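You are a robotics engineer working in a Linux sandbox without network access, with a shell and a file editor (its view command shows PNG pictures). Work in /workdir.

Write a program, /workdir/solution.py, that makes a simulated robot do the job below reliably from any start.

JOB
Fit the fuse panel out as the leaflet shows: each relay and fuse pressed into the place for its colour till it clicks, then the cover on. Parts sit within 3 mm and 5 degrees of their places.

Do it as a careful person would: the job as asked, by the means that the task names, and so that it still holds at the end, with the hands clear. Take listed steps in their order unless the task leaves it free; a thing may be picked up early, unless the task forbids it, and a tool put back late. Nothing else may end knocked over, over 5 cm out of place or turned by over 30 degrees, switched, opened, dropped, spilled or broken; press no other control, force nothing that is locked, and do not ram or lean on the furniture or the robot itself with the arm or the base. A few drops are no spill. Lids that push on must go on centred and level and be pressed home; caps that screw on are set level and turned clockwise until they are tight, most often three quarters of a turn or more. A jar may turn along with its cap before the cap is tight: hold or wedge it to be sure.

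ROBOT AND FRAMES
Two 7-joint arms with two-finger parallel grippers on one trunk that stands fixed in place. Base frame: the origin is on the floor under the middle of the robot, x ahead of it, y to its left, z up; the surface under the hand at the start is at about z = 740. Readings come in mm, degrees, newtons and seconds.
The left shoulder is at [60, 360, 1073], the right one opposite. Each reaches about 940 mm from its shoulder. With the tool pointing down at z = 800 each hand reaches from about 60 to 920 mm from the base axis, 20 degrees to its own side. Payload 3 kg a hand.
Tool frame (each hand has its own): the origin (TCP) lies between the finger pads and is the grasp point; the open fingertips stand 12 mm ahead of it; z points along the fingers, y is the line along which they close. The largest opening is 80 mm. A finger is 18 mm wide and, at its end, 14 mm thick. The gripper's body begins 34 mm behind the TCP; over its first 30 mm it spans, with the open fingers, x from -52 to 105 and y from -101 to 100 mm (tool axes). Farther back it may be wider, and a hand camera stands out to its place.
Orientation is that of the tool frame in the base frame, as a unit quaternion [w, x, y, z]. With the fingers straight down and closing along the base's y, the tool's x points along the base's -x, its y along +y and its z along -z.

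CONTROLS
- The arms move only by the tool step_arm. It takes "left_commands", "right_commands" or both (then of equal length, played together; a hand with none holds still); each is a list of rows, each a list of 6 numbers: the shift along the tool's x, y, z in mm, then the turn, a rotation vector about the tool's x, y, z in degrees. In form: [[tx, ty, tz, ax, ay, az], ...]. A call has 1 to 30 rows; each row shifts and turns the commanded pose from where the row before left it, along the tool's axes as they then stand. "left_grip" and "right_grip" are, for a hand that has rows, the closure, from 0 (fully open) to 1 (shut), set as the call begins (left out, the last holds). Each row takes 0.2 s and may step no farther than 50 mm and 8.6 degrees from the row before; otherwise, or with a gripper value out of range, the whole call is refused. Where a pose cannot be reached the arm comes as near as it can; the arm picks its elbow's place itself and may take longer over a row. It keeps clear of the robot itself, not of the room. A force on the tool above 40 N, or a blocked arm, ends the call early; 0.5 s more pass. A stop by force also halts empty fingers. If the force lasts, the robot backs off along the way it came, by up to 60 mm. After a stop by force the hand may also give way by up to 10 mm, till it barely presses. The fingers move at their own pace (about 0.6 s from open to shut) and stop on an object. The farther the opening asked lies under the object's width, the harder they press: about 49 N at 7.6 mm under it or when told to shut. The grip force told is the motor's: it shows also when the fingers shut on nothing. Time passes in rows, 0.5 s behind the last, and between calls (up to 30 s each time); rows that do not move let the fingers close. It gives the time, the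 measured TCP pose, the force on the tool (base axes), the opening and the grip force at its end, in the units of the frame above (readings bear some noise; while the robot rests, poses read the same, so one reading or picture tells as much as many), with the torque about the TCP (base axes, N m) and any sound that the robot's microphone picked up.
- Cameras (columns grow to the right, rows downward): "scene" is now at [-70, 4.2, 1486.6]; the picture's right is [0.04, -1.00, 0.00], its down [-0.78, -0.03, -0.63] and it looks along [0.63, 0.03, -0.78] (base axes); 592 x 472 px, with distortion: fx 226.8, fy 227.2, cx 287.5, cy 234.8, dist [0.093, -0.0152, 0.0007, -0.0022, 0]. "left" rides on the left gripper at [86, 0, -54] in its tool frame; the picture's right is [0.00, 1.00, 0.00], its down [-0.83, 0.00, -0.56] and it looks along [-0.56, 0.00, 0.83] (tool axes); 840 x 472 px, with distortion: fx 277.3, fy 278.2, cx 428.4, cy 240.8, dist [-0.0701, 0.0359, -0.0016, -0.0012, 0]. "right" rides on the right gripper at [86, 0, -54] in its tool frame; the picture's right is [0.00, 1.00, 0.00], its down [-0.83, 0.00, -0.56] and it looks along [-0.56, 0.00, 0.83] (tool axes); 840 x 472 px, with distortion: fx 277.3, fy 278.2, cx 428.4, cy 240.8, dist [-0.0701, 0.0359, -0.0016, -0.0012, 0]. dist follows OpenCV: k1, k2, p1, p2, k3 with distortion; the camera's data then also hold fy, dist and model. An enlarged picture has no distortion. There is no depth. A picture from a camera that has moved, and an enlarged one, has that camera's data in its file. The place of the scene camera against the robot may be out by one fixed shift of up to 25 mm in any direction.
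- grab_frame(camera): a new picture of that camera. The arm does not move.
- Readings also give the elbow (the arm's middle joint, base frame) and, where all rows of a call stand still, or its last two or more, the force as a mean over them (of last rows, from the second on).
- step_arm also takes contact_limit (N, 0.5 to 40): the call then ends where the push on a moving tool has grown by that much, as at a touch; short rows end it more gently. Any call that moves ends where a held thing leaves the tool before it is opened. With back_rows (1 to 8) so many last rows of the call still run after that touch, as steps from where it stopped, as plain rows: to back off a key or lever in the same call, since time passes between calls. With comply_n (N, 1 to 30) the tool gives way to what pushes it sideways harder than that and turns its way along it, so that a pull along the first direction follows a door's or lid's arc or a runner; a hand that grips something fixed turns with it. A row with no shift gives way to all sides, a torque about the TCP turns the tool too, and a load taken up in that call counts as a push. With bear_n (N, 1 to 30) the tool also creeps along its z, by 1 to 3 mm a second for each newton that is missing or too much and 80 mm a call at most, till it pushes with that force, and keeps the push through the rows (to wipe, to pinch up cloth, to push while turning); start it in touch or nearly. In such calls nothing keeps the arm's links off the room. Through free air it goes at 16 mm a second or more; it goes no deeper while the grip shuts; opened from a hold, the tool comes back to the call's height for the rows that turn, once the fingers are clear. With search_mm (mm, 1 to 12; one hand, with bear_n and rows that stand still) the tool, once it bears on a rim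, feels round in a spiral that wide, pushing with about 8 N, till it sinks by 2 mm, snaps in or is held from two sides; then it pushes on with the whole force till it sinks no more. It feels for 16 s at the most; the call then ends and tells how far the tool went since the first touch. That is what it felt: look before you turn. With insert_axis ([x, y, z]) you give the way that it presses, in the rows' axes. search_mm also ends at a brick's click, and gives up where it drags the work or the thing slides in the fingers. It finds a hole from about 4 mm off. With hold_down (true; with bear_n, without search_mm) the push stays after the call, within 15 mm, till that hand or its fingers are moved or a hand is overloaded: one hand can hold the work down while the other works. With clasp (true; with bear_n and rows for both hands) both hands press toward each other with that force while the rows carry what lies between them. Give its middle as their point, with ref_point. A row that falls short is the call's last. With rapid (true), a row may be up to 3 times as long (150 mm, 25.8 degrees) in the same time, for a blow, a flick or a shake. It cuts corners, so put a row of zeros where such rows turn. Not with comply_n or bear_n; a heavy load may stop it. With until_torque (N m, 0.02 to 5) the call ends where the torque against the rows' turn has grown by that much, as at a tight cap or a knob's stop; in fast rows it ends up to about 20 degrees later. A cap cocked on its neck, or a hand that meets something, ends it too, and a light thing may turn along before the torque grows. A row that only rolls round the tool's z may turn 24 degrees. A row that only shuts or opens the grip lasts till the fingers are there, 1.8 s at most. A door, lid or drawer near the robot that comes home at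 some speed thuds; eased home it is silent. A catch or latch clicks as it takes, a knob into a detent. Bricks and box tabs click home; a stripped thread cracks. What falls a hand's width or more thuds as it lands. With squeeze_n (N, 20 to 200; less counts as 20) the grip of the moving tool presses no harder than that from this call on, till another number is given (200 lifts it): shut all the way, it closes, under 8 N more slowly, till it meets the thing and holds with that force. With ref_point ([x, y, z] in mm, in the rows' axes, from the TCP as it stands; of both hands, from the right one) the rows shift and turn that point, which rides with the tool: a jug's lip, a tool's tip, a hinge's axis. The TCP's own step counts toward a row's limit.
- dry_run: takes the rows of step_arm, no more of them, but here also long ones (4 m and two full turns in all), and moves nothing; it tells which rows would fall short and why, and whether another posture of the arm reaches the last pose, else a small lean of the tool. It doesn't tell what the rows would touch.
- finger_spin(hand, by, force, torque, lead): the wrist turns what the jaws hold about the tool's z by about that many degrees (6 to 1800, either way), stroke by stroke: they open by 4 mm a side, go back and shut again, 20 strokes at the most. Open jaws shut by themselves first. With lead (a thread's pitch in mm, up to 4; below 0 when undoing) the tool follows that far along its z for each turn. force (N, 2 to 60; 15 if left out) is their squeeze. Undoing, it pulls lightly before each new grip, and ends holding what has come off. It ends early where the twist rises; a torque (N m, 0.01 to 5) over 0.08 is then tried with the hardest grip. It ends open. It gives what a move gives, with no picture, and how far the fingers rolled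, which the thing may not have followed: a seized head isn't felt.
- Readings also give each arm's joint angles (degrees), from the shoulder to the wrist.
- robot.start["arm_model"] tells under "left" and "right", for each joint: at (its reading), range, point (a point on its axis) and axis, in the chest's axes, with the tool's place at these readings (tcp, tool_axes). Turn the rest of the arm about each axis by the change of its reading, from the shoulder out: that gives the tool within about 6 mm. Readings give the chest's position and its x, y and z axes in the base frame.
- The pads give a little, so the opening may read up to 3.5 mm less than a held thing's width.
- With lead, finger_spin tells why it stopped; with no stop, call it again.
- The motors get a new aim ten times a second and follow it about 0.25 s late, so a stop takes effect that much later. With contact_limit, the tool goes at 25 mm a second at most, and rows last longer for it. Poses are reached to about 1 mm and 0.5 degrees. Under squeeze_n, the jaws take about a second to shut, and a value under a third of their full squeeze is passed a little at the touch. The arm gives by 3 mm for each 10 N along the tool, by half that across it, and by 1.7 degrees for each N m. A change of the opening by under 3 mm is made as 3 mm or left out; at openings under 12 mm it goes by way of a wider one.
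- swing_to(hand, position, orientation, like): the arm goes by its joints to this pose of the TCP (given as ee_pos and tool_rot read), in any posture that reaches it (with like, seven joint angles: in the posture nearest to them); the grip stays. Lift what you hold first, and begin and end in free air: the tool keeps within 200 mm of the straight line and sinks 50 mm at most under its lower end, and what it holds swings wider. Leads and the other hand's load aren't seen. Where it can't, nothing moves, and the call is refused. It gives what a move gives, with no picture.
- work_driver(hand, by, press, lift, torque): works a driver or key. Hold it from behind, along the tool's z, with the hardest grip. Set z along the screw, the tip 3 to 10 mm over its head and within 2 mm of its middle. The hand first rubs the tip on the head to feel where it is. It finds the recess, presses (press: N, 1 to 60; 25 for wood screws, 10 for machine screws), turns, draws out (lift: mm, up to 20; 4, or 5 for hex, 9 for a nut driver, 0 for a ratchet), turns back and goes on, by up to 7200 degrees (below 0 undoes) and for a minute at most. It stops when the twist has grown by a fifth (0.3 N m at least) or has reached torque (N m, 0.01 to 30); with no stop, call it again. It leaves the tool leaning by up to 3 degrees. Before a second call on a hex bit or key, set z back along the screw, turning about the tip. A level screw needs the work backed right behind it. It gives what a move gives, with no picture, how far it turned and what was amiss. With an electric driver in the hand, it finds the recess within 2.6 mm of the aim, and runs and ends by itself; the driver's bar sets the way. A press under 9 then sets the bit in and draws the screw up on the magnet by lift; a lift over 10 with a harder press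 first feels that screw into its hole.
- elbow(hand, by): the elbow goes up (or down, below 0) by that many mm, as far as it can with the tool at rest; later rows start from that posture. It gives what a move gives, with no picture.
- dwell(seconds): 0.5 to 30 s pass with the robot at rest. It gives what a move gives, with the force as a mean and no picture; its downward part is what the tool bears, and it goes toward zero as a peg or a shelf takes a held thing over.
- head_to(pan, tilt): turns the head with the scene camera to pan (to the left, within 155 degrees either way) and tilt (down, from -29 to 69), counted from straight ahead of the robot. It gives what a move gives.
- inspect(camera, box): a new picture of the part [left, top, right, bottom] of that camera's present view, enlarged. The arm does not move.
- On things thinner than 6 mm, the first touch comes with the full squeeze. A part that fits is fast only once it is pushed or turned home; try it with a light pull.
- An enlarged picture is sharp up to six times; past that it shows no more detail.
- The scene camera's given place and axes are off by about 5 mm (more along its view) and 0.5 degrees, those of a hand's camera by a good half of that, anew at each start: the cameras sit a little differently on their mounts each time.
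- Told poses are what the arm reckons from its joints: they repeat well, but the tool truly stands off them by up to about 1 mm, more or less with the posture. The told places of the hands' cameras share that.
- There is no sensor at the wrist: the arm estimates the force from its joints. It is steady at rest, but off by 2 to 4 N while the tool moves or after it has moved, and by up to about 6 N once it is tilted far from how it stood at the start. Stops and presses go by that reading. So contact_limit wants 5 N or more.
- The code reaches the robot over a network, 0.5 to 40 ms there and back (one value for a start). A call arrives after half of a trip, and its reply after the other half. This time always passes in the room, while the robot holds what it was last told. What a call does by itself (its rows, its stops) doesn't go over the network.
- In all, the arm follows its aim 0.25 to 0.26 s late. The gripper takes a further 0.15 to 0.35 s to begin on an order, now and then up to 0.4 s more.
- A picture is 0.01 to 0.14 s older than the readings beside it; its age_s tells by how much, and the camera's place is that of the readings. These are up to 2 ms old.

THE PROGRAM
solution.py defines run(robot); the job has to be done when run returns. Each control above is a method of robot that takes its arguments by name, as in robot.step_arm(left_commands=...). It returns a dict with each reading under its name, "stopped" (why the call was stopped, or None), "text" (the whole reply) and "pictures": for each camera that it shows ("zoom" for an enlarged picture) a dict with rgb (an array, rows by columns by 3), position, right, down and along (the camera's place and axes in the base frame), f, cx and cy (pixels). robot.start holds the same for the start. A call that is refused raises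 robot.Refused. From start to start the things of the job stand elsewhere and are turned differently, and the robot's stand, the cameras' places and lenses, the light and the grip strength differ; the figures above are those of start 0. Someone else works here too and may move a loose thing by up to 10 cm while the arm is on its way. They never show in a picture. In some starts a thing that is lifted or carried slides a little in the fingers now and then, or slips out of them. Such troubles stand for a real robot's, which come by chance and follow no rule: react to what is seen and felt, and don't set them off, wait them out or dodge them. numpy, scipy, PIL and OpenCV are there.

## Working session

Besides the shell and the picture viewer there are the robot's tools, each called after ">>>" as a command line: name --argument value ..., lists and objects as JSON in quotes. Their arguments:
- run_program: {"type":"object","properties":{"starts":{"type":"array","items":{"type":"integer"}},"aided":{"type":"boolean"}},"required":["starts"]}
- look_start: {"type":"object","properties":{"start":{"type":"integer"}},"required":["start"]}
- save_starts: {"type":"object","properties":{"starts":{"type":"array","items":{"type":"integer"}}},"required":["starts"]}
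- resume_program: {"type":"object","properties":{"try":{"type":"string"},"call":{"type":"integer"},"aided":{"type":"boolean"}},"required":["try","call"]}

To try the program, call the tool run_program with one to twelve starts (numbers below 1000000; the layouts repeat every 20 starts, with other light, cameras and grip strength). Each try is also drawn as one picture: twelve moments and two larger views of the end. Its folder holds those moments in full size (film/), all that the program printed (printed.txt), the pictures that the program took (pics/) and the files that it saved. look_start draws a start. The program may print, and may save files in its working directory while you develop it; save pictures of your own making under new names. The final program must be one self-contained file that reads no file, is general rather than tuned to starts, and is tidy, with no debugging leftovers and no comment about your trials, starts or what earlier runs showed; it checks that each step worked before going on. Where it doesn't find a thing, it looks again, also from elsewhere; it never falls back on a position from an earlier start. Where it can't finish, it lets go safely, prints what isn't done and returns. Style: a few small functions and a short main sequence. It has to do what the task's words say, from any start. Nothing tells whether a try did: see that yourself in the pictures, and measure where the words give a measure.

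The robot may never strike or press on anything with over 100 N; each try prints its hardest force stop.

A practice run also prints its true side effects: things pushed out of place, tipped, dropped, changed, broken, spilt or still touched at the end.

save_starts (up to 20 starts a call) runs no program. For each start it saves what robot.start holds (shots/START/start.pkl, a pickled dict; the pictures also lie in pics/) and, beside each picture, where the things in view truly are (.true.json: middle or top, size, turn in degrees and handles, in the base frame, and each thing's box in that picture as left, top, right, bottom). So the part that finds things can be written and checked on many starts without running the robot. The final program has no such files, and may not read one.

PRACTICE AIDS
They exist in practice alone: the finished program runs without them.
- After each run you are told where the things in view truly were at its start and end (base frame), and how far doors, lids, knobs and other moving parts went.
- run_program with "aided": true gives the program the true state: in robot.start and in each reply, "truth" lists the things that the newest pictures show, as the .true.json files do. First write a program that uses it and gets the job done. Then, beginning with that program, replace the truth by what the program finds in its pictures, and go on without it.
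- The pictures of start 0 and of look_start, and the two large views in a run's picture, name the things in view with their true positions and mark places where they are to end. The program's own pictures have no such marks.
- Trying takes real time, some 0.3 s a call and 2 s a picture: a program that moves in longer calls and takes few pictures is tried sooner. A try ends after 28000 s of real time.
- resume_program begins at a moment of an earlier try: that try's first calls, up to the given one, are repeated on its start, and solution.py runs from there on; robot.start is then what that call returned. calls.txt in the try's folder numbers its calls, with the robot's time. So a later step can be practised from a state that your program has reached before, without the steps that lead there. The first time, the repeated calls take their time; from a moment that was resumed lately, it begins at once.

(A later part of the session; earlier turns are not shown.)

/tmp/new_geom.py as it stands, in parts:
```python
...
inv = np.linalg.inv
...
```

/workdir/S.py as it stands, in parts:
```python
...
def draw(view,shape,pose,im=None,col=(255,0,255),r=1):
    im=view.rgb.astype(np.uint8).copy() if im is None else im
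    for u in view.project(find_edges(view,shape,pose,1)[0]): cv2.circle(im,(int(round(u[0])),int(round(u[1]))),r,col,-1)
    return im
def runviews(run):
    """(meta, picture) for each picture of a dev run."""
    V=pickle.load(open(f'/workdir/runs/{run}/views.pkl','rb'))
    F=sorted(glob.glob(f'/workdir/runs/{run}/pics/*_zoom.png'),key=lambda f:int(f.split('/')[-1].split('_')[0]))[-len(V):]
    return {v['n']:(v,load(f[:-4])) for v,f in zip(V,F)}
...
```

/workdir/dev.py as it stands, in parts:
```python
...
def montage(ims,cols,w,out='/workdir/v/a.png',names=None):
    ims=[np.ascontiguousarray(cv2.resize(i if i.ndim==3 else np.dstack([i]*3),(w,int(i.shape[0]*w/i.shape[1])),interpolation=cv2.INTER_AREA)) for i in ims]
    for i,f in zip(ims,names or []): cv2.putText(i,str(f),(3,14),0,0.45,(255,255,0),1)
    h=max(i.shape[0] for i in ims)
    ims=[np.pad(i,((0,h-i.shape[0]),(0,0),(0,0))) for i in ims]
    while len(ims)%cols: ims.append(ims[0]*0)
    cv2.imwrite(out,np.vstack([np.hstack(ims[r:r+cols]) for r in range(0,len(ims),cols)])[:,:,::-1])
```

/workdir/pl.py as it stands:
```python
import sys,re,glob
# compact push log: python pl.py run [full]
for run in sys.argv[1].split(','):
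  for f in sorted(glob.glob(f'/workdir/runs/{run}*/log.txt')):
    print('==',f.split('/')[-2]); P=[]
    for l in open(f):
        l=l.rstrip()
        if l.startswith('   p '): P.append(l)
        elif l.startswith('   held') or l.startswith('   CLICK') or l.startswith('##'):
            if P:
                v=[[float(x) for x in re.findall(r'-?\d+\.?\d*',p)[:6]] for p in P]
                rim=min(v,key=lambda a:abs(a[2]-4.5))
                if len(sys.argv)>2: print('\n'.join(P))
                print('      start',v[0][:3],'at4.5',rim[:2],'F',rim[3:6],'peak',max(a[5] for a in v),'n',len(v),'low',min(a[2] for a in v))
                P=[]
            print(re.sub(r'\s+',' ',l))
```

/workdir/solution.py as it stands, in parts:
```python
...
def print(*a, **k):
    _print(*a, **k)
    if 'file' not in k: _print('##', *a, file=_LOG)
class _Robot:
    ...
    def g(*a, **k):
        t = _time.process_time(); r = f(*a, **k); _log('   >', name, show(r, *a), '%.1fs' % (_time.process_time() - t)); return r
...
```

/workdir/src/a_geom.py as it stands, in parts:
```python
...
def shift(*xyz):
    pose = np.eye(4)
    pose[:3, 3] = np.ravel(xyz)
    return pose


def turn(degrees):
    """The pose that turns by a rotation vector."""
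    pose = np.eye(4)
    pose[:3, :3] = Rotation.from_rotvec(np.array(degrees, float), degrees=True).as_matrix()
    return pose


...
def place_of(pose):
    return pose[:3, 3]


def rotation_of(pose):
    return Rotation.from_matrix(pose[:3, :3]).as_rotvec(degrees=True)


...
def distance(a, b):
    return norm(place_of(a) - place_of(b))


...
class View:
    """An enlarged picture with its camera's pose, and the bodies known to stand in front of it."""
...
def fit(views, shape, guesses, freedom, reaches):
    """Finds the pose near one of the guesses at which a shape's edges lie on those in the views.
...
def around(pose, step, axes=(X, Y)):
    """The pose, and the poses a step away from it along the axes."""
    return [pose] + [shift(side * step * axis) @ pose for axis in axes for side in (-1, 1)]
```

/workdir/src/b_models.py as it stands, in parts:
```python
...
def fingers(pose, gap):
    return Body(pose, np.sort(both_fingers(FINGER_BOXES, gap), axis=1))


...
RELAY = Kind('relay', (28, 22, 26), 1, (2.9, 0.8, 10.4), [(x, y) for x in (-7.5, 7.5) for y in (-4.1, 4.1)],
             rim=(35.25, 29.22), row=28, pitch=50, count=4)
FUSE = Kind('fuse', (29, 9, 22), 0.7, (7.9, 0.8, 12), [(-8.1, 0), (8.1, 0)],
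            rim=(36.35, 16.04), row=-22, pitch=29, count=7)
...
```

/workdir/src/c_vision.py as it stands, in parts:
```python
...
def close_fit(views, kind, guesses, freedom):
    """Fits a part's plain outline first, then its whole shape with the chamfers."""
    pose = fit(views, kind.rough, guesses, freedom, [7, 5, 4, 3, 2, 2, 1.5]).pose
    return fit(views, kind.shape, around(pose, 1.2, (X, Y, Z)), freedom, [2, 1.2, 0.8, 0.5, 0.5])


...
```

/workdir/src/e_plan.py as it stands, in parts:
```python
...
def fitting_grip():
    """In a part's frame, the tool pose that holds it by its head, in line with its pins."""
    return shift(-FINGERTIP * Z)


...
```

>>> run_program --starts '[1,2,3,4,5,6]'

```text
start 1: the program ran to its end; ended at 741 s after 562 calls; force stops 8, the hardest at 45 N; side effects: none; picture: runs/023_start1/film.png
truly, at the start (base frame, mm): fuse panel cover middle [687.0, -440.0, 768.0], turned -108.0 degrees; green blade fuse middle [702.0, 305.0, 744.0], turned -39.0 degrees; red blade fuse middle [437.0, 169.0, 744.0], turned -51.0 degrees; yellow blade fuse middle [686.0, 143.0, 744.0], turned -8.0 degrees; blue blade fuse middle [407.0, 231.0, 744.0], turned -11.0 degrees; yellow blade fuse middle [420.0, 40.0, 744.0], turned 86.0 degrees; orange blade fuse middle [362.0, 332.0, 744.0], turned -176.0 degrees; green blade fuse middle [724.0, 236.0, 744.0], turned 140.0 degrees; white plug-in relay middle [694.0, -174.0, 751.0], turned 139.0 degrees; purple plug-in relay middle [444.0, -407.0, 751.0], turned -148.0 degrees; purple plug-in relay middle [736.0, -36.0, 751.0], turned 143.0 degrees; teal plug-in relay middle [458.0, -214.0, 751.0], turned 48.0 degrees; fuse strip middle [565.0, 305.0, 749.0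], turned -90.0 degrees; relay strip middle [495.0, -270.0, 749.0], turned -109.0 degrees
truly, at the end (base frame, mm): fuse panel cover middle [575.0, 0.0, 792.0], turned -90.0 degrees; green blade fuse middle [553.0, 87.0, 775.0], turned 90.0 degrees; red blade fuse middle [553.0, 58.0, 775.0], turned -90.0 degrees; yellow blade fuse middle [553.0, -29.0, 775.0], turned 90.0 degrees; blue blade fuse middle [552.0, 0.0, 775.0], turned 90.0 degrees; yellow blade fuse middle [553.0, 29.0, 775.0], turned 90.0 degrees; orange blade fuse middle [553.0, -58.0, 775.0], turned 90.0 degrees; green blade fuse middle [553.0, -87.0, 775.0], turned 90.0 degrees; white plug-in relay middle [603.0, 75.0, 779.0], turned -90.0 degrees; purple plug-in relay middle [603.0, 25.0, 778.0], turned -90.0 degrees; purple plug-in relay middle [603.0, -25.0, 778.0], turned -90.0 degrees; teal plug-in relay middle [603.0, -75.0, 778.0], turned -90.0 degrees; relay strip middle [495.0, -270.0, 749.0], turned -109.0 degrees; fuse strip middle [565.0, 305.0, 749.0], turned -90.0 degrees

start 2: the program ran to its end; ended at 1993 s after 1441 calls; force stops 6, the hardest at 44 N; side effects: none; picture: runs/023_start2/film.png
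truly, at the start (base frame, mm): fuse panel cover middle [914.0, -299.0, 768.0], turned 26.0 degrees; green blade fuse middle [787.0, -159.0, 744.0], turned 57.0 degrees; red blade fuse middle [768.0, 164.0, 744.0], turned -138.0 degrees; yellow blade fuse middle [552.0, 48.0, 744.0], turned -112.0 degrees; blue blade fuse middle [796.0, 35.0, 744.0], turned 152.0 degrees; yellow blade fuse middle [746.0, 354.0, 744.0], turned -127.0 degrees; orange blade fuse middle [585.0, 158.0, 744.0], turned -121.0 degrees; green blade fuse middle [744.0, 274.0, 744.0], turned -104.0 degrees; white plug-in relay middle [538.0, -377.0, 751.0], turned -153.0 degrees; purple plug-in relay middle [475.0, -200.0, 751.0], turned -51.0 degrees; purple plug-in relay middle [794.0, -458.0, 751.0], turned 53.0 degrees; teal plug-in relay middle [517.0, -69.0, 751.0], turned 59.0 degrees; relay strip middle [635.0, -335.0, 749.0], turned -90.0 degrees; fuse strip middle [665.0, 255.0, 749.0], turned -90.0 degrees
truly, at the end (base frame, mm): fuse panel cover middle [914.0, -299.0, 768.0], turned 26.0 degrees; green blade fuse middle [653.0, 37.0, 775.0], turned 90.0 degrees; red blade fuse middle [653.0, 8.0, 775.0], turned 90.0 degrees; yellow blade fuse middle [653.0, -21.0, 775.0], turned 90.0 degrees; blue blade fuse middle [653.0, -50.0, 775.0], turned 90.0 degrees; yellow blade fuse middle [653.0, -79.0, 775.0], turned 90.0 degrees; orange blade fuse middle [440.0, -71.0, 757.0], turned 90.0 degrees; green blade fuse middle [442.0, -140.0, 757.0], turned 90.0 degrees; white plug-in relay middle [704.0, 25.0, 778.0], turned -90.0 degrees; purple plug-in relay middle [703.0, -75.0, 778.0], turned -90.0 degrees; purple plug-in relay middle [703.0, -25.0, 779.0], turned -90.0 degrees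; teal plug-in relay middle [703.0, -125.0, 779.0], turned 90.0 degrees; relay strip middle [635.0, -335.0, 749.0], turned -90.0 degrees; fuse strip middle [665.0, 255.0, 749.0], turned -90.0 degrees
Setback: the right arm was stopped: stopped in row 1 (right hand): the held thing left the tool; the commanded pose is now the measured one.
Setback: the right arm was stopped: stopped in row 30 (right hand): the held thing left the tool; the commanded pose is now the measured one.
Setback: the fuse has slid too far to be pressed in.
Setback: the yellow fuse did not click home.
Setback: the orange fuse did not click home.
Setback: no orange part could be taken up.
Setback: no orange part could be taken up.
Setback: no orange part could be taken up.
Setback: no orange part could be taken up.
Setback: the orange fuse is not where it was.
Setback: no orange part could be taken up.
Setback: no orange part could be taken up.
Setback: no orange part could be taken up.
Setback: no orange part could be taken up.
Setback: no orange part could be taken up.
Setback: no orange part could be taken up.
Not fitted: orange fuse, green fuse, the cover.

start 3: the program ran to its end; ended at 2008 s after 1505 calls; force stops 3, the hardest at 44 N; side effects: none; picture: runs/023_start3/film.png
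truly, at the start (base frame, mm): fuse panel cover middle [758.0, -380.0, 768.0], turned 23.0 degrees; green blade fuse middle [798.0, 190.0, 744.0], turned -57.0 degrees; red blade fuse middle [740.0, 380.0, 744.0], turned 114.0 degrees; yellow blade fuse middle [731.0, 216.0, 744.0], turned -106.0 degrees; blue blade fuse middle [629.0, 493.0, 744.0], turned -96.0 degrees; yellow blade fuse middle [427.0, 308.0, 744.0], turned 57.0 degrees; orange blade fuse middle [753.0, 30.0, 744.0], turned -160.0 degrees; green blade fuse middle [589.0, 133.0, 748.0], turned 90.0 degrees; white plug-in relay middle [427.0, -414.0, 751.0], turned 23.0 degrees; purple plug-in relay middle [721.0, -156.0, 751.0], turned 10.0 degrees; purple plug-in relay middle [797.0, -228.0, 751.0], turned -158.0 degrees; teal plug-in relay middle [468.0, -303.0, 751.0], turned 3.0 degrees; relay strip middle [585.0, -285.0, 749.0], turned -90.0 degrees; fuse strip middle [615.0, 305.0, 749.0], turned -90.0 degrees
truly, at the end (base frame, mm): fuse panel cover middle [758.0, -380.0, 768.0], turned 23.0 degrees; green blade fuse middle [603.0, 87.0, 775.0], turned 90.0 degrees; red blade fuse middle [603.0, 58.0, 775.0], turned 90.0 degrees; yellow blade fuse middle [603.0, 29.0, 775.0], turned 90.0 degrees; blue blade fuse middle [603.0, 0.0, 775.0], turned 90.0 degrees; yellow blade fuse middle [603.0, -29.0, 775.0], turned 90.0 degrees; orange blade fuse middle [603.0, -58.0, 775.0], turned 90.0 degrees; green blade fuse middle [589.0, 133.0, 748.0], turned 90.0 degrees; white plug-in relay middle [653.0, 75.0, 778.0], turned -90.0 degrees; purple plug-in relay middle [653.0, -25.0, 778.0], turned -90.0 degrees; purple plug-in relay middle [653.0, 25.0, 778.0], turned -90.0 degrees; teal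 plug-in relay middle [653.0, -75.0, 778.0], turned -90.0 degrees; relay strip middle [585.0, -285.0, 749.0], turned -90.0 degrees; fuse strip middle [615.0, 305.0, 749.0], turned -90.0 degrees
Setback: the green fuse did not click home.
Setback: no green part could be taken up.
Setback: no green part could be taken up.
Setback: no green part could be taken up.
Setback: no green part could be taken up.
Setback: no green part could be taken up.
Setback: no green part could be taken up.
Setback: no green part could be taken up.
Setback: no green part could be taken up.
Setback: no green part could be taken up.
Setback: no green part could be taken up.
Setback: no green part could be taken up.
Setback: no green part could be taken up.
Setback: no green part could be taken up.
Setback: no green part could be taken up.
Setback: no green part could be taken up.
Not fitted: green fuse, the cover.

start 4: the program ran to its end; ended at 1738 s after 1345 calls; force stops 8, the hardest at 46 N; side effects: none; picture: runs/023_start4/film.png
truly, at the start (base frame, mm): fuse panel cover middle [753.0, -242.0, 768.0], turned 92.0 degrees; green blade fuse middle [795.0, 211.0, 744.0], turned -59.0 degrees; red blade fuse middle [745.0, 288.0, 744.0], turned -160.0 degrees; yellow blade fuse middle [529.0, 476.0, 744.0], turned 97.0 degrees; blue blade fuse middle [684.0, 296.0, 744.0], turned -43.0 degrees; yellow blade fuse middle [756.0, 85.0, 744.0], turned -81.0 degrees; orange blade fuse middle [743.0, 386.0, 744.0], turned 79.0 degrees; green blade fuse middle [429.0, 224.0, 744.0], turned 100.0 degrees; white plug-in relay middle [481.0, -83.0, 751.0], turned 5.0 degrees; purple plug-in relay middle [762.0, -422.0, 751.0], turned 78.0 degrees; purple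 plug-in relay middle [475.0, -175.0, 751.0], turned 110.0 degrees; teal plug-in relay middle [579.0, -442.0, 751.0], turned 167.0 degrees; fuse strip middle [615.0, 305.0, 749.0], turned -90.0 degrees; relay strip middle [585.0, -285.0, 749.0], turned -90.0 degrees; leaflet middle [938.0, 28.0, 873.0], turned -89.0 degrees
truly, at the end (base frame, mm): fuse panel cover middle [753.0, -242.0, 768.0], turned 92.0 degrees; green blade fuse middle [460.0, 140.0, 757.0], turned 90.0 degrees; red blade fuse middle [603.0, 58.0, 775.0], turned 90.0 degrees; yellow blade fuse middle [603.0, -29.0, 775.0], turned 90.0 degrees; blue blade fuse middle [603.0, 0.0, 775.0], turned 90.0 degrees; yellow blade fuse middle [603.0, 29.0, 775.0], turned 90.0 degrees; orange blade fuse middle [603.0, -58.0, 775.0], turned 90.0 degrees; green blade fuse middle [603.0, 87.0, 775.0], turned 90.0 degrees; white plug-in relay middle [653.0, 75.0, 778.0], turned -90.0 degrees; purple plug-in relay middle [653.0, 25.0, 779.0], turned -90.0 degrees; purple plug-in relay middle [653.0, -25.0, 778.0], turned -90.0 degrees; teal plug-in relay middle [653.0, -75.0, 778.0], turned -90.0 degrees; relay strip middle [585.0, -285.0, 749.0], turned -90.0 degrees; fuse strip middle [615.0, 305.0, 749.0], turned -90.0 degrees
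Setback: the right arm fell short of its aim.
Setback: the right arm fell short of its aim.
Setback: the fuse has slid too far to be pressed in.
Setback: no green part could be taken up.
Setback: no green part could be taken up.
Setback: no green part could be taken up.
Setback: no green part could be taken up.
Setback: no green part could be taken up.
Setback: no green part could be taken up.
Setback: no green part could be taken up.
Setback: no green part could be taken up.
Setback: the fuse has slid too far to be pressed in.
Setback: no green part could be taken up.
Setback: the green fuse is not where it was.
Setback: no green part could be taken up.
Setback: no green part could be taken up.
Not fitted: green fuse, the cover.

start 5: the program ran to its end; ended at 1985 s after 1414 calls; force stops 9, the hardest at 47 N; side effects: none; picture: runs/023_start5/film.png
truly, at the start (base frame, mm): fuse panel cover middle [865.0, -293.0, 768.0], turned 2.0 degrees; green blade fuse middle [651.0, 140.0, 748.0], turned 83.0 degrees; red blade fuse middle [886.0, 297.0, 744.0], turned 68.0 degrees; yellow blade fuse middle [723.0, 301.0, 744.0], turned 85.0 degrees; blue blade fuse middle [774.0, 128.0, 744.0], turned -111.0 degrees; yellow blade fuse middle [493.0, 138.0, 744.0], turned 51.0 degrees; orange blade fuse middle [732.0, 236.0, 744.0], turned -140.0 degrees; green blade fuse middle [581.0, 384.0, 744.0], turned -22.0 degrees; white plug-in relay middle [549.0, -182.0, 751.0], turned -9.0 degrees; purple plug-in relay middle [716.0, -312.0, 751.0], turned 115.0 degrees; purple plug-in relay middle [800.0, 12.0, 751.0], turned 69.0 degrees; teal plug-in relay middle [504.0, -8.0, 751.0], turned -140.0 degrees; relay strip middle [635.0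, -285.0, 749.0], turned -90.0 degrees; fuse strip middle [665.0, 305.0, 749.0], turned -90.0 degrees
truly, at the end (base frame, mm): fuse panel cover middle [865.0, -293.0, 768.0], turned 2.0 degrees; green blade fuse middle [651.0, 140.0, 748.0], turned 83.0 degrees; red blade fuse middle [886.0, 297.0, 744.0], turned 68.0 degrees; yellow blade fuse middle [723.0, 301.0, 744.0], turned 85.0 degrees; blue blade fuse middle [774.0, 128.0, 744.0], turned -111.0 degrees; yellow blade fuse middle [493.0, 138.0, 744.0], turned 51.0 degrees; orange blade fuse middle [732.0, 236.0, 744.0], turned -140.0 degrees; green blade fuse middle [407.0, 140.0, 757.0], turned 90.0 degrees; white plug-in relay middle [703.0, 75.0, 778.0], turned -90.0 degrees; purple plug-in relay middle [703.0, 25.0, 778.0], turned -90.0 degrees; purple plug-in relay middle [703.0, -25.0, 779.0], turned 90.0 degrees; teal plug-in relay middle [703.0, -75.0, 778.0], turned -90.0 degrees; relay strip middle [635.0, -285.0, 749.0], turned -90.0 degrees; fuse strip middle [665.0, 305.0, 749.0], turned -90.0 degrees
Setback: the green fuse did not click home.
Setback: the green fuse did not click home.
Setback: the green fuse did not click home.
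Setback: no green part could be taken up.
Setback: no green part could be taken up.
Setback: no green part could be taken up.
Setback: no green part could be taken up.
Setback: no green part could be taken up.
Setback: no green part could be taken up.
Setback: no green part could be taken up.
Setback: no green part could be taken up.
Setback: no green part could be taken up.
Setback: no green part could be taken up.
Setback: no green part could be taken up.
Setback: no green part could be taken up.
Setback: no green part could be taken up.
Not fitted: green fuse, red fuse, yellow fuse, blue fuse, yellow fuse, orange fuse, green fuse, the cover.

start 6: the program ran to its end; ended at 1573 s after 960 calls; force stops 0; side effects: none; picture: runs/023_start6/film.png
truly, at the start (base frame, mm): fuse panel cover middle [754.0, -289.0, 768.0], turned -88.0 degrees; green blade fuse middle [503.0, 77.0, 744.0], turned 110.0 degrees; red blade fuse middle [779.0, 99.0, 744.0], turned -37.0 degrees; yellow blade fuse middle [491.0, 256.0, 744.0], turned -110.0 degrees; blue blade fuse middle [608.0, 437.0, 744.0], turned -56.0 degrees; yellow blade fuse middle [718.0, 237.0, 744.0], turned 164.0 degrees; orange blade fuse middle [560.0, 227.0, 744.0], turned -37.0 degrees; green blade fuse middle [799.0, 316.0, 744.0], turned 7.0 degrees; white plug-in relay middle [664.0, -138.0, 754.0], turned -90.0 degrees; purple plug-in relay middle [558.0, -342.0, 751.0], turned -109.0 degrees; purple plug-in relay middle [804.0, -4.0, 751.0], turned 17.0 degrees; teal plug-in relay middle [618.0, -454.0, 751.0], turned 94.0 degrees; fuse strip middle [665.0, 305.0, 749.0], turned -90.0 degrees; relay strip middle [635.0, -285.0, 749.0], turned -90.0 degrees
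truly, at the end (base frame, mm): fuse panel cover middle [754.0, -289.0, 768.0], turned -88.0 degrees; green blade fuse middle [503.0, 77.0, 744.0], turned 110.0 degrees; red blade fuse middle [779.0, 99.0, 744.0], turned -37.0 degrees; yellow blade fuse middle [491.0, 256.0, 744.0], turned -110.0 degrees; blue blade fuse middle [608.0, 437.0, 744.0], turned -56.0 degrees; yellow blade fuse middle [718.0, 237.0, 744.0], turned 164.0 degrees; orange blade fuse middle [560.0, 227.0, 744.0], turned -37.0 degrees; green blade fuse middle [799.0, 316.0, 744.0], turned 7.0 degrees; white plug-in relay middle [664.0, -138.0, 754.0], turned -90.0 degrees; purple plug-in relay middle [558.0, -342.0, 751.0], turned -109.0 degrees; purple plug-in relay middle [804.0, -4.0, 751.0], turned 17.0 degrees; teal plug-in relay middle [618.0, -454.0, 751.0], turned 94.0 degrees; relay strip middle [635.0, -285.0, 749.0], turned -90.0 degrees; fuse strip middle [665.0, 305.0, 749.0], turned -90.0 degrees
Setback: no white part could be taken up.
Setback: no white part could be taken up.
Setback: no white part could be taken up.
Setback: no white part could be taken up.
Setback: no white part could be taken up.
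Setback: no white part could be taken up.
Setback: no white part could be taken up.
Setback: no white part could be taken up.
Setback: no white part could be taken up.
Setback: no white part could be taken up.
Setback: no white part could be taken up.
Setback: no white part could be taken up.
Setback: no white part could be taken up.
Setback: no white part could be taken up.
Setback: no white part could be taken up.
Setback: no white part could be taken up.
Not fitted: white relay, purple relay, purple relay, teal relay, green fuse, red fuse, yellow fuse, blue fuse, yellow fuse, orange fuse, green fuse, the cover.
```

```bash
cd /workdir; python pl.py 023_start1,023_start3 | cut -c1-170; grep -h "cover\|check" runs/023_start1/log.txt
```

```text
== 023_start1
 held [ 0.79 0.02 10.54] [-0.32 -0.41 -0.07] seat [ 0.31 -0.37 -0.38]
      start [-0.84, 0.03, 10.92] at4.5 [0.14, -0.23] F [1.7, 3.9, 29.5] peak 29.5 n 10 low 4.11
 CLICK [-0.27 0.19 1.72] [ 4.6 -3.7 27.2] 10
 held [ 1.54 -0.08 11.8 ] [ 0.04 -0.51 -0.12] seat [ 0.33 -0.22 0.41]
      start [0.31, 0.14, 11.68] at4.5 [0.25, -0.11] F [1.9, -2.5, 25.5] peak 27.1 n 10 low 3.36
 CLICK [-0.1 -0.16 0.47] [-1.4 -1.8 28.3] 10
 held [ 0.25 0.06 11.13] [-0.33 -0.14 -0.16] seat [-0.14 -0.29 0.3 ]
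      start [0.38, -0.35, 10.55] at4.5 [0.07, 0.1] F [6.4, -0.2, 19.7] peak 22.4 n 9 low 2.25
 CLICK [ 0.32 -0.1 0.25] [ 5.8 -1.5 22.4] 9
 held [ 0.58 0.03 10.67] [-0.21 -0.3 -0.2 ] seat [-0.07 -0.5 0.34]
      start [-0.04, -0.5, 11.17] at4.5 [0.34, 0.16] F [2.5, 4.0, 21.0] peak 23.4 n 9 low 3.77
 CLICK [0.24 0.21 0.77] [ 1.5 2.6 22.5] 9
 held [-1.36 -0.07 11.02] [ 0.57 -1.64 -0.04] seat [ 1.56 -0.4 0.4 ]
      start [0.02, -0.24, 12.23] at4.5 [0.14, 0.14] F [1.7, 1.0, 16.0] peak 21.0 n 10 low 2.65
 CLICK [-0.37 0.03 0.75] [ 2. 2.3 20.8] 10
 held [1.26 0.02 9.84] [-0.5 -0.24 0.07] seat [ 0.38 -0.25 0.41]
      start [-0.03, -0.12, 12.24] at4.5 [0.55, -0.14] F [2.4, -2.4, 12.6] peak 16.7 n 9 low 1.63
 CLICK [ 0.24 -0.24 -0.57] [ 1.8 -1.5 18.1] 9
 held [-1.47 -0.11 11.91] [ 0.86 -0.96 -0.02] seat [ 0.97 -0.32 0.69]
      start [-0.51, -0.0, 12.46] at4.5 [0.26, -0.27] F [0.7, -0.7, 12.6] peak 24.1 n 11 low 2.28
 CLICK [ 0.24 -0.08 -1.11] [ 5.6 0. 20.8] 11
 held [-1.42 -0.1 12.18] [ 0.75 -1.28 -0.1 ] seat [ 1.32 -0.69 1.22]
      start [-0.83, -0.25, 11.45] at4.5 [0.37, -0.1] F [-1.3, -1.2, 14.4] peak 19.4 n 10 low 0.67
 CLICK [-0.15 -0.06 -0.83] [ 0.9 0.9 22.2] 10
 held [ 1.18 -0.04 9.99] [ 0.62 7.09 -0.37] seat [ 1.29 -0.13 1.31]
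      start [-0.1, -0.31, 18.21] at4.5 [-2.0, -0.28] F [5.3, 2.7, -17.9] peak 9.6 n 50 low 11.65
 held [-1.55 -0.03 8.33] [ 0.9 -8.64 0.07] seat [ 1.43 -0.49 1.44]
      start [0.23, 0.19, 12.17] at4.5 [-0.1, -0.11] F [0.1, 4.3, 18.1] peak 22.9 n 6 low 11.17
 held [-2.33 -0.13 9.16] [ 0.8 -14.98 0.26] seat [ 1.44 -0.77 0.89]
      start [0.12, 0.28, 12.04] at4.5 [0.39, -0.39] F [0.4, 0.4, 16.9] peak 26.2 n 10 low 2.94
 CLICK [-0.19 -0.17 0.04] [ 2.7 -2.3 27.2] 10
 held [-0.82 -0.08 11.91] [ 0.58 -1.53 -0.14] seat [ 1.44 -0.5 1.3 ]
      start [-0.26, 0.15, 12.26] at4.5 [-0.02, -0.1] F [0.5, 0.2, 13.5] peak 27.9 n 10 low 2.16
 CLICK [ 0.03 -0.35 -0.54] [-0.1 -0.2 24.2] 10
 held [-1.06 -0.03 11.62] [ 0.62 -0.97 -0.28] seat [ 1.12 -0.73 1.21]
      start [-0.11, 0.8, 12.03] at4.5 [0.12, -0.1] F [3.1, 0.8, 15.7] peak 30.0 n 11 low 1.25
 CLICK [ 0.11 -0.01 -0.65] [ 1.8 -1. 32.2] 11
== 023_start3
 held [ 1.07 0.03 10.55] [-0.24 -0.65 -0.19] seat [-0.14 -0.28 0.11]
      start [-0.66, -0.66, 10.87] at4.5 [-0.12, 0.23] F [2.3, 3.9, 23.9] peak 33.2 n 11 low 3.66
 CLICK [-0.22 0.14 0.67] [ 3.9 0. 25.6] 11
 held [-0.13 -0.02 11.8 ] [ 0.02 -0.29 -0.09] seat [-0.32 -0.51 0.31]
      start [-0.15, 0.78, 11.12] at4.5 [0.04, 0.23] F [-1.1, 2.5, 18.7] peak 18.7 n 9 low 2.82
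 CLICK [-0.31 0.18 0.52] [-2.1 1. 21. ] 9
 held [-0.53 -0.01 12.36] [-0.07 -0.56 0.01] seat [-0.09 -0.37 0.33]
      start [0.54, -0.02, 10.93] at4.5 [0.04, 0.23] F [-0.4, 2.0, 21.4] peak 27.1 n 10 low 3.34
 CLICK [-0.05 0.03 0.44] [-0.6 3.4 27.7] 10
 held [-0.76 -0.02 12.68] [-0.11 -0.35 0.05] seat [-0.07 -0.26 0.24]
      start [0.33, -0.35, 10.8] at4.5 [-0.16, 0.05] F [-0.3, 1.1, 22.5] peak 29.4 n 11 low 3.42
 CLICK [-0.76 -0.11 0.41] [ 2.9 -2.7 27.2] 11
 held [ 1.53 -0.14 13.85] [ 0.72 27.34 -0. ] seat [-0.31 -0.18 -0.12]
      start [0.04, -0.05, 12.05] at4.5 [-0.51, -0.15] F [-5.4, -1.4, 22.5] peak 22.5 n 7 low 9.94
 held [ 5.84 -0.32 21.54] [ 1.08 49.78 0.09] seat [-0.33 -0.16 -0.06]
      start [-0.59, -0.11, 11.92] at4.5 [0.01, -0.01] F [-0.5, 0.2, 0.1] peak 0.4 n 7 low -2.98
 held [ 1.8 -0.6 19.52] [ 2.62 48. 0.06] seat [-0.46 0.09 0.1 ]
      start [0.37, -0.0, 12.47] at4.5 [-0.13, -0.41] F [0.0, 0.1, 3.2] peak 36.2 n 47 low -0.85
## Setback: the green fuse did not click home.
 held [-0.81 0.2 12.16] [-0.65 -0.71 -0.36] seat [-0.16 -0.07 -0.2 ]
      start [-0.57, -0.88, 12.85] at4.5 [0.51, -0.14] F [1.8, 2.8, 14.9] peak 20.8 n 9 low 3.76
 CLICK [ 0.1 -0.13 0.16] [ 1.8 -0.1 18.7] 9
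 held [-0.74 -0.1 12.68] [ 0.86 -0.77 -0.1 ] seat [-0.46 0.01 0.13]
      start [-0.28, -0.3, 12.51] at4.5 [-0.18, 0.19] F [-0.4, -0.3, 17.1] peak 22.0 n 11 low 1.02
 CLICK [ 0.41 -0.06 -0.89] [-1. -4.9 26. ] 11
 held [ 0.87 -0.09 14.35] [ 0.38 21.68 0.09] seat [-0.35 0.06 0.12]
      start [-0.05, -0.2, 11.79] at4.5 [-0.55, -0.2] F [-5.3, -2.5, 23.2] peak 23.2 n 7 low 10.05
 held [ 3.19 0. 12.02] [ 0.18 24.19 0.23] seat [-0.29 -0.1 0.01]
      start [-0.36, 0.17, 12.74] at4.5 [-0.43, 0.1] F [-1.3, 0.6, 20.9] peak 20.9 n 6 low 12.48
 held [ 0.63 -0.09 11.41] [ 0.15 -2.93 0.38] seat [-0.28 0.05 0.09]
      start [0.1, 0.51, 12.58] at4.5 [-0.07, -0.21] F [1.8, 0.1, 17.5] peak 18.5 n 9 low 3.47
 CLICK [-0.18 -0. 1.36] [ 4. 2.1 18.6] 9
 held [-0.59 -0.02 12.51] [ 0.78 -0.68 -0.36] seat [-0.18 -0.18 0.04]
      start [-0.64, 0.09, 12.36] at4.5 [0.0, -0.02] F [0.1, 0.8, 16.3] peak 23.8 n 11 low 1.77
 CLICK [ 0.09 0.13 -0.42] [ 1.9 0.5 24.4] 11
 held [ 0.55 -0.13 14.8 ] [ 0.45 22.16 0.12] seat [-0.26 0.13 0.08]
      start [-0.01, 0.01, 12.22] at4.5 [-1.0, 0.06] F [-5.6, -2.1, 22.5] peak 22.5 n 7 low 9.03
 held [ 4.23 -0.19 11.09] [ 0.64 25.24 -0.17] seat [-0.17 -0.03 0.04]
      start [1.24, -0.6, 12.65] at4.5 [1.3, -0.02] F [8.7, -0.3, 32.5] peak 36.7 n 29 low 6.67
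 held [-0.36 0.04 11.75] [-0.26 -1.39 0.02] seat [-0.26 -0.08 0.18]
      start [0.33, -0.3, 12.39] at4.5 [0.16, -0.22] F [2.5, 1.0, 20.7] peak 26.3 n 11 low 1.79
 CLICK [ 0.11 -0.02 0.29] [ 3.2 2.1 25.1] 11
 held [ 0.6 -0.03 15.46] [ 0.36 25.41 -0.09] seat [-0.22 -0.13 -0.23]
      start [0.22, 0.12, 11.75] at4.5 [-0.32, -0.03] F [-0.7, 0.4, 13.4] peak 21.3 n 6 low 9.34
 held [ 0.81 -0.1 11.3 ] [ 0.57 -2.48 0.1 ] seat [-0.41 0.07 -0.05]
      start [-0.69, 0.74, 12.32] at4.5 [0.14, -0.14] F [1.6, -1.6, 17.6] peak 17.6 n 9 low 2.51
 CLICK [-0.41 -0.02 1.71] [-3.1 -3.1 21.8] 9
## Setback: no green part could be taken up.
## Setback: no green part could be taken up.
## Setback: no green part could be taken up.
## Setback: no green part could be taken up.
## Setback: no green part could be taken up.
## Setback: no green part could be taken up.
## Setback: no green part could be taken up.
## Setback: no green part could be taken up.
## Setback: no green part could be taken up.
## Setback: no green part could be taken up.
## Setback: no green part could be taken up.
## Setback: no green part could be taken up.
## Setback: no green part could be taken up.
## Setback: no green part could be taken up.
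## Setback: no green part could be taken up.
## Not fitted: green fuse, the cover.
   cover [-0.33 -0.01  5.34] [-0.05  1.97 -0.38]
   check 0.6398047514226786 [1.63 0.23 0.85] 0.7424473094535553
```

```bash
cd /workdir && grep -n -B22 -m1 "held \[ *1.53" runs/023_start3/log.txt | cut -c1-200
```

```text
297-210 inspect {'camera': 'left', 'box': [308, 172, 557, 312]} 
298-   > best_of [(np.float64(0.77), 101), array([458.79, 139.4 , 745.26])] 0.0s
299-   > choose_grasp ('left', 0.0, np.int64(29), np.int64(41), array([451.36, 139.47, 755.32]), True) 0.0s
300-211 t294 step_ left=3 left_grip=0.49 -> [451.6, 139.5, 777.4] F [-0.7, 1.6, 0.4] gap 41.0 q [35, 21, -4, 145, 8, 14, 23]  
301-212 t296 step_ left=5 contact_limit=12 -> [451.4, 139.1, 755.1] F [-0.5, 1.8, 2.1] gap 41.0 q [34, 25, -3, 144, 9, 12, 22]  
302-213 t297 step_ left=1 left_grip=1.0 -> [451.4, 139.0, 755.1] F [-0.6, 1.8, 2.2] gap 27.8 q [34, 25, -3, 144, 9, 12, 22]  
303-214 t298 step_ left=2 -> [452.0, 139.6, 785.5] F [0.5, 2.0, 0.4] gap 27.8 q [36, 20, -5, 145, 8, 16, 23]  
304-215 t302 step_ left=18 -> [430.2, 11.8, 892.1] F [-0.6, -0.1, -1.3] gap 27.8 q [31, 9, 7, 141, 92, 33, -134]  
305-216 inspect {'camera': 'left', 'box': [299, 282, 564, 431]} 
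306-   > best_of [(np.float64(0.63), 60), array([-7.12, -0.07, 10.07])] 0.0s
307-217 t305 step_ right=10 right_grip=0.72 -> [430.8, -59.7, 947.1] F [1.0, 0.1, 1.0] gap 22.1 q [12, -3, 19, 148, 80, 40, -36]  
308-218 t306 step_ right=3 right_grip=0.72 -> [430.0, -25.7, 913.1] F [0.0, 1.0, 0.3] gap 22.1 q [15, 5, 22, 143, 87, 34, -41]  
309-219 t308 step_ right=5 contact_limit=12 -> [429.9, -9.2, 898.7] F [0.2, 0.4, 1.1] gap 22.1 q [16, 9, 23, 141, 90, 32, -44]  
310-220 t309 step_ right=1 right_grip=1.0 -> [430.0, -9.5, 898.6] F [0.7, 0.0, 1.0] gap 8.0 q [16, 9, 23, 141, 90, 32, -44]  
311-221 t310 step_ left=1 left_grip=0.47 -> [430.3, 12.1, 892.2] F [-0.7, -1.3, -0.9] gap 42.9 q [31, 9, 7, 141, 93, 32, -135]  
312-222 t311 step_ left=2 -> [430.7, 47.8, 927.4] F [-0.8, -1.4, -2.2] gap 42.9 q [29, 0, 5, 146, 85, 36, -130]  
313-223 t314 step_ left=13 -> [400.8, 469.2, 1009.6] F [-0.5, 0.0, 0.5] gap 42.9 q [-20, -29, 3, 157, 2, 52, -19]  
314-224 t317 step_ right=10 -> [603.5, 86.9, 817.0] F [-0.5, -0.7, 1.3] gap 8.0 q [43, 46, -5, 89, 5, 46, 37]  
315-225 inspect {'camera': 'right', 'box': [312, 258, 541, 386]} 
316-226 inspect {'camera': 'right', 'box': [233, 197, 620, 415]} 
317-   > best_of [(np.float64(0.51), 70), array([ 1.53, -0.14, 13.85])] 0.0s
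318-   > best_of [(np.float64(0.87), 135), array([-21.75, -87.13,  40.74])] 0.0s
319:   held [ 1.53 -0.14 13.85] [ 0.72 27.34 -0.  ] seat [-0.31 -0.18 -0.12]
```

```bash
cd /workdir && cat > t_h.py <<'E'
from S import *
import sys
run=sys.argv[1]; R=runviews(run); ims=[]
for a in sys.argv[3:]:
    n=int(a); v,p=R[n]; kind=FUSE if sys.argv[2]=='f' else RELAY
    view=View(p,v['camera'],[fingers(np.eye(4),v['gap']+1)])
    exp=inv(fitting_grip())
    for sw in (0,25):
        f=close_fit([view],kind,[turn(sw*Y)@exp],[4,0.7,4,0.7,6,0.7]); print(n,sw,round(f.score,2),round(f.evidence),place_of(f.pose),rotation_of(f.pose))
        ims.append(draw(view,kind.shape,f.pose)[:,150:690])
montage(ims,4,320)
E
python t_h.py 023_start3 f 225
```

```text
225 0 0.63 47 [-0.65 -0.06 12.54] [ 0.78 -1.45 -0.19]
225 25 0.45 27 [ 2.37 -0.13 13.08] [ 0.67 28.15 -0.1 ]
```

View /workdir/v/a.png

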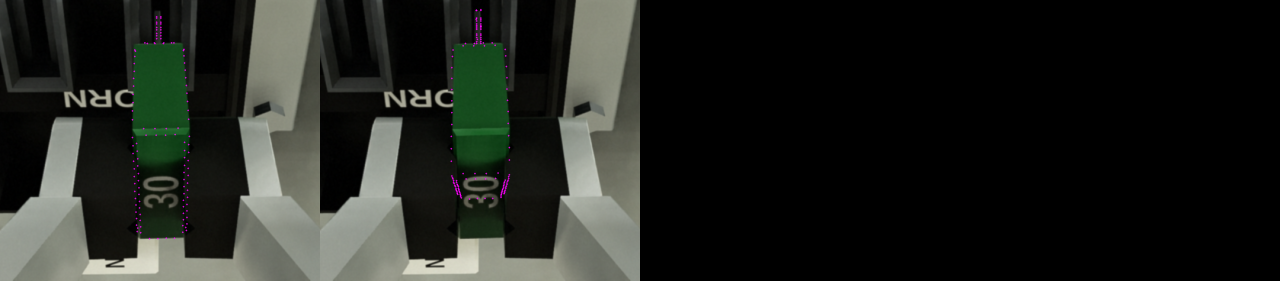

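```bash
cd /workdir && cat > t_hb.py <<'E'
from S import *
import sys,re
def cases(pattern):
    out=[]
    for f in sorted(glob.glob(f'/workdir/runs/{pattern}/log.txt')):
        run=f.split('/')[-2]; R=runviews(run); L=open(f).read().split('\n'); ns=[]
        for i,l in enumerate(L):
            m=re.match(r'(\d+) inspect',l)
            if m: ns.append(int(m[1]))
            if l.startswith('   held'):
                nums=[float(x) for x in re.findall(r'-?\d+\.?\d*',l)][:6]
                a,b=ns[-2:]; first='step_' in L[i-5] and not re.search(r'(left|right)=[1-5] ',L[i-5])
                nxt=next((x for x in L[i+1:] if x.startswith(('   held','   CLICK','##'))),'')
                out.append(dict(run=run,n=a,kind='r' if R[a][0]['gap']>15 else 'f',old=nums,first=first,click=nxt.startswith('   CLICK'),V=[R[a],R[b]]))
    return out
def views(c): return [View(p,v['camera'],[fingers(np.eye(4),v['gap']+1)]) for v,p in c['V']]
if __name__=='__main__':
    C=cases('02[03]*'); pickle.dump(C,open('/tmp/held.pkl','wb')); print(len(C))
    exp=inv(fitting_grip())
    for c in C:
        kind=FUSE if c['kind']=='f' else RELAY; V=views(c)
        f=fit(V,kind.shape,around(exp,1.2,(X,Z)),[4,.7,4,.7,6,.7],[3,2,1.2,.8,.5,.5])
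        o=shift(c['old'][:3])@turn(c['old'][3:]); g=fit(V,kind.shape,[o],[4,.7,4,.7,6,.7],[.5,.5])
        if abs(c['old'][4])>3 or distance(f.pose,o)>0.7:
            print(c['run'][4:],c['n'],c['kind'],'F' if c['first'] else ' ','C' if c['click'] else ' ','old',np.array(c['old'])[[0,2,4]],round(g.score,2),round(g.evidence),' exp',np.r_[place_of(f.pose),rotation_of(f.pose)][[0,2,4]],round(f.score,2),round(f.evidence))
E
python t_hb.py
```

```text
94
start1 355 f F   old [1.18 9.99 7.09] 0.65 96  exp [-1.83 12.71 -0.52] 0.72 126
start1 411 f     old [-1.55  8.33 -8.64] 0.65 104  exp [ 1.76 12.7   2.43] 0.46 51
start1 422 f   C old [ -2.33   9.16 -14.98] 0.69 109  exp [-0.28 13.91  1.4 ] 0.49 55
start2 97 r F C old [ 0.11 21.2   0.82] 0.78 174  exp [-0.4  12.04 -1.44] 0.38 42
start2 174 r F   old [-0.14 16.18 -0.71] 0.83 207  exp [ 0.41 15.55  2.9 ] 0.74 169
start2 186 r   C old [-0.52 15.79 -3.03] 0.79 184  exp [-0.08 15.25  0.63] 0.73 160
start2 286 f F   old [ 2.   14.11 26.83] 0.54 77  exp [-0.83 13.08 -1.52] 0.74 132
start2 298 f     old [ 4.32 17.13 45.72] 0.5 79  exp [-1.22 13.31 -1.7 ] 0.62 93
start2 339 f F C old [-0.83 10.92 -1.63] 0.7 110  exp [-1.68 11.9  -0.76] 0.65 103
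start2 378 f F   old [ 1.43 13.44 22.33] 0.56 78  exp [-0.53 12.54 -1.44] 0.73 129
start2 389 f     old [ 1.87 12.92  4.14] 0.59 84  exp [-0.98 12.79 -1.66] 0.68 112
start2 449 f F   old [ 0.45 14.03 19.87] 0.63 95  exp [-1.44 13.19 -1.09] 0.75 137
start2 461 f   C old [ 1.14 11.66 -0.15] 0.73 126  exp [-1.47 13.16 -1.28] 0.73 130
start2 591 f F   old [ 1.95 12.47 20.79] 0.63 99  exp [-0.45 12.34 -0.76] 0.77 143
start2 603 f     old [ 2.63 11.33 21.41] 0.54 76  exp [-0.79 11.96 -3.55] 0.74 130
start2 614 f     old [ 3.54 10.59 22.44] 0.47 56  exp [-0.71 11.84 -3.48] 0.7 116
start2 666 f F   old [ 1.33 14.59 22.04] 0.64 97  exp [-0.86 13.57 -1.66] 0.76 141
start2 677 f   C old [-0.96 13.52 -1.93] 0.7 117  exp [ 0.1  12.34 -2.91] 0.7 115
start2 714 f F   old [ 1.36 14.65 23.54] 0.6 86  exp [-0.97 13.44 -0.63] 0.72 126
start2 726 f     old [ 4.43 17.16 45.76] 0.61 112  exp [-0.96 13.35 -0.8 ] 0.73 129
start2 776 f     old [ 5.67 18.63 46.71] 0.62 124  exp [ 0.24 14.86 -0.04] 0.72 126
start3 225 f F   old [ 1.53 13.85 27.34] 0.51 72  exp [-0.61 12.51 -1.42] 0.69 113
start3 237 f     old [ 5.84 21.54 49.78] 0.54 89  exp [-0.79 12.58 -1.48] 0.51 61
start3 249 f     old [ 1.8  19.52 48.  ] 0.62 128  exp [-1.1  12.79 -1.71] 0.68 100
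start3 416 f F   old [ 0.87 14.35 21.68] 0.59 90  exp [-0.4  12.96 -0.75] 0.74 130
start3 428 f     old [ 3.19 12.02 24.19] 0.45 56  exp [ 0.77 11.22 -3.01] 0.68 113
start3 439 f   C old [ 0.63 11.41 -2.93] 0.68 113  exp [-0.23 12.43 -2.17] 0.68 111
start3 514 f F   old [ 0.55 14.8  22.16] 0.57 86  exp [-0.26 13.16 -1.22] 0.74 130
start3 526 f     old [ 4.23 11.09 25.24] 0.51 71  exp [-0.41 12.57 -4.04] 0.73 130
start3 613 f F   old [ 0.6  15.46 25.41] 0.57 87  exp [-0.65 13.12 -0.97] 0.73 126
start4 417 f F   old [2.55 8.85 8.81] 0.58 82  exp [-1.46 12.46 -0.78] 0.64 97
start4 473 f     old [ 1.63  8.01 -7.05] 0.63 93  exp [-1.5  11.53 -4.12] 0.64 96
start4 511 f F   old [ 0.02 12.09  5.5 ] 0.65 104  exp [-2.24 14.2  -0.92] 0.68 99
start4 568 f   C old [-2.15 12.31 -6.7 ] 0.66 96  exp [-2.06 12.24 -6.67] 0.65 94
start4 696 f F   old [-1.1  16.82 25.82] 0.58 85  exp [-1.26 13.01 -1.06] 0.67 105
start4 749 f     old [-0.71  8.71  8.52] 0.48 56  exp [-0.89 11.99 -7.53] 0.48 56
start4 760 f   C old [ -2.77   9.67 -18.  ] 0.63 93  exp [ 1.42 13.94  1.68] 0.4 37
start4 1191 f     old [ 5.05 13.38 26.4 ] 0.58 80  exp [ 0.55 13.91 -0.74] 0.62 86
start4 1227 f     old [-1.02  8.72  6.62] 0.45 49  exp [-0.37 13.94 -3.34] 0.51 60
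start5 255 f F   old [ 2.2  14.3  28.47] 0.55 86  exp [ 0.33 12.4  -1.39] 0.72 122
start5 268 f     old [ 8.83 19.24 50.08] 0.53 80  exp [-0.   12.61 -1.66] 0.59 84
start5 281 f     old [ 4.55 17.44 48.08] 0.68 153  exp [-0.07 12.61 -1.65] 0.69 103
start5 371 f F   old [ 1.76 14.59 28.42] 0.51 73  exp [ 0.25 11.7  -1.11] 0.72 124
start5 425 f F   old [-4.11 15.6  25.22] 0.48 59  exp [-2.09 14.22 -4.56] 0.38 34
start5 478 f F   old [-2.22 14.54 30.28] 0.43 48  exp [-1.45 12.86 -2.26] 0.38 35
start5 563 f F   old [ 3.63 11.3  28.95] 0.54 75  exp [-1.34 11.91 -0.72] 0.67 109
start5 597 f     old [10.04 18.01 48.47] 0.49 68  exp [-2.04 12.01 -1.53] 0.62 95
start5 613 f     old [ 3.56 15.02 44.98] 0.67 155  exp [-2.07 11.35 -1.15] 0.64 91
```

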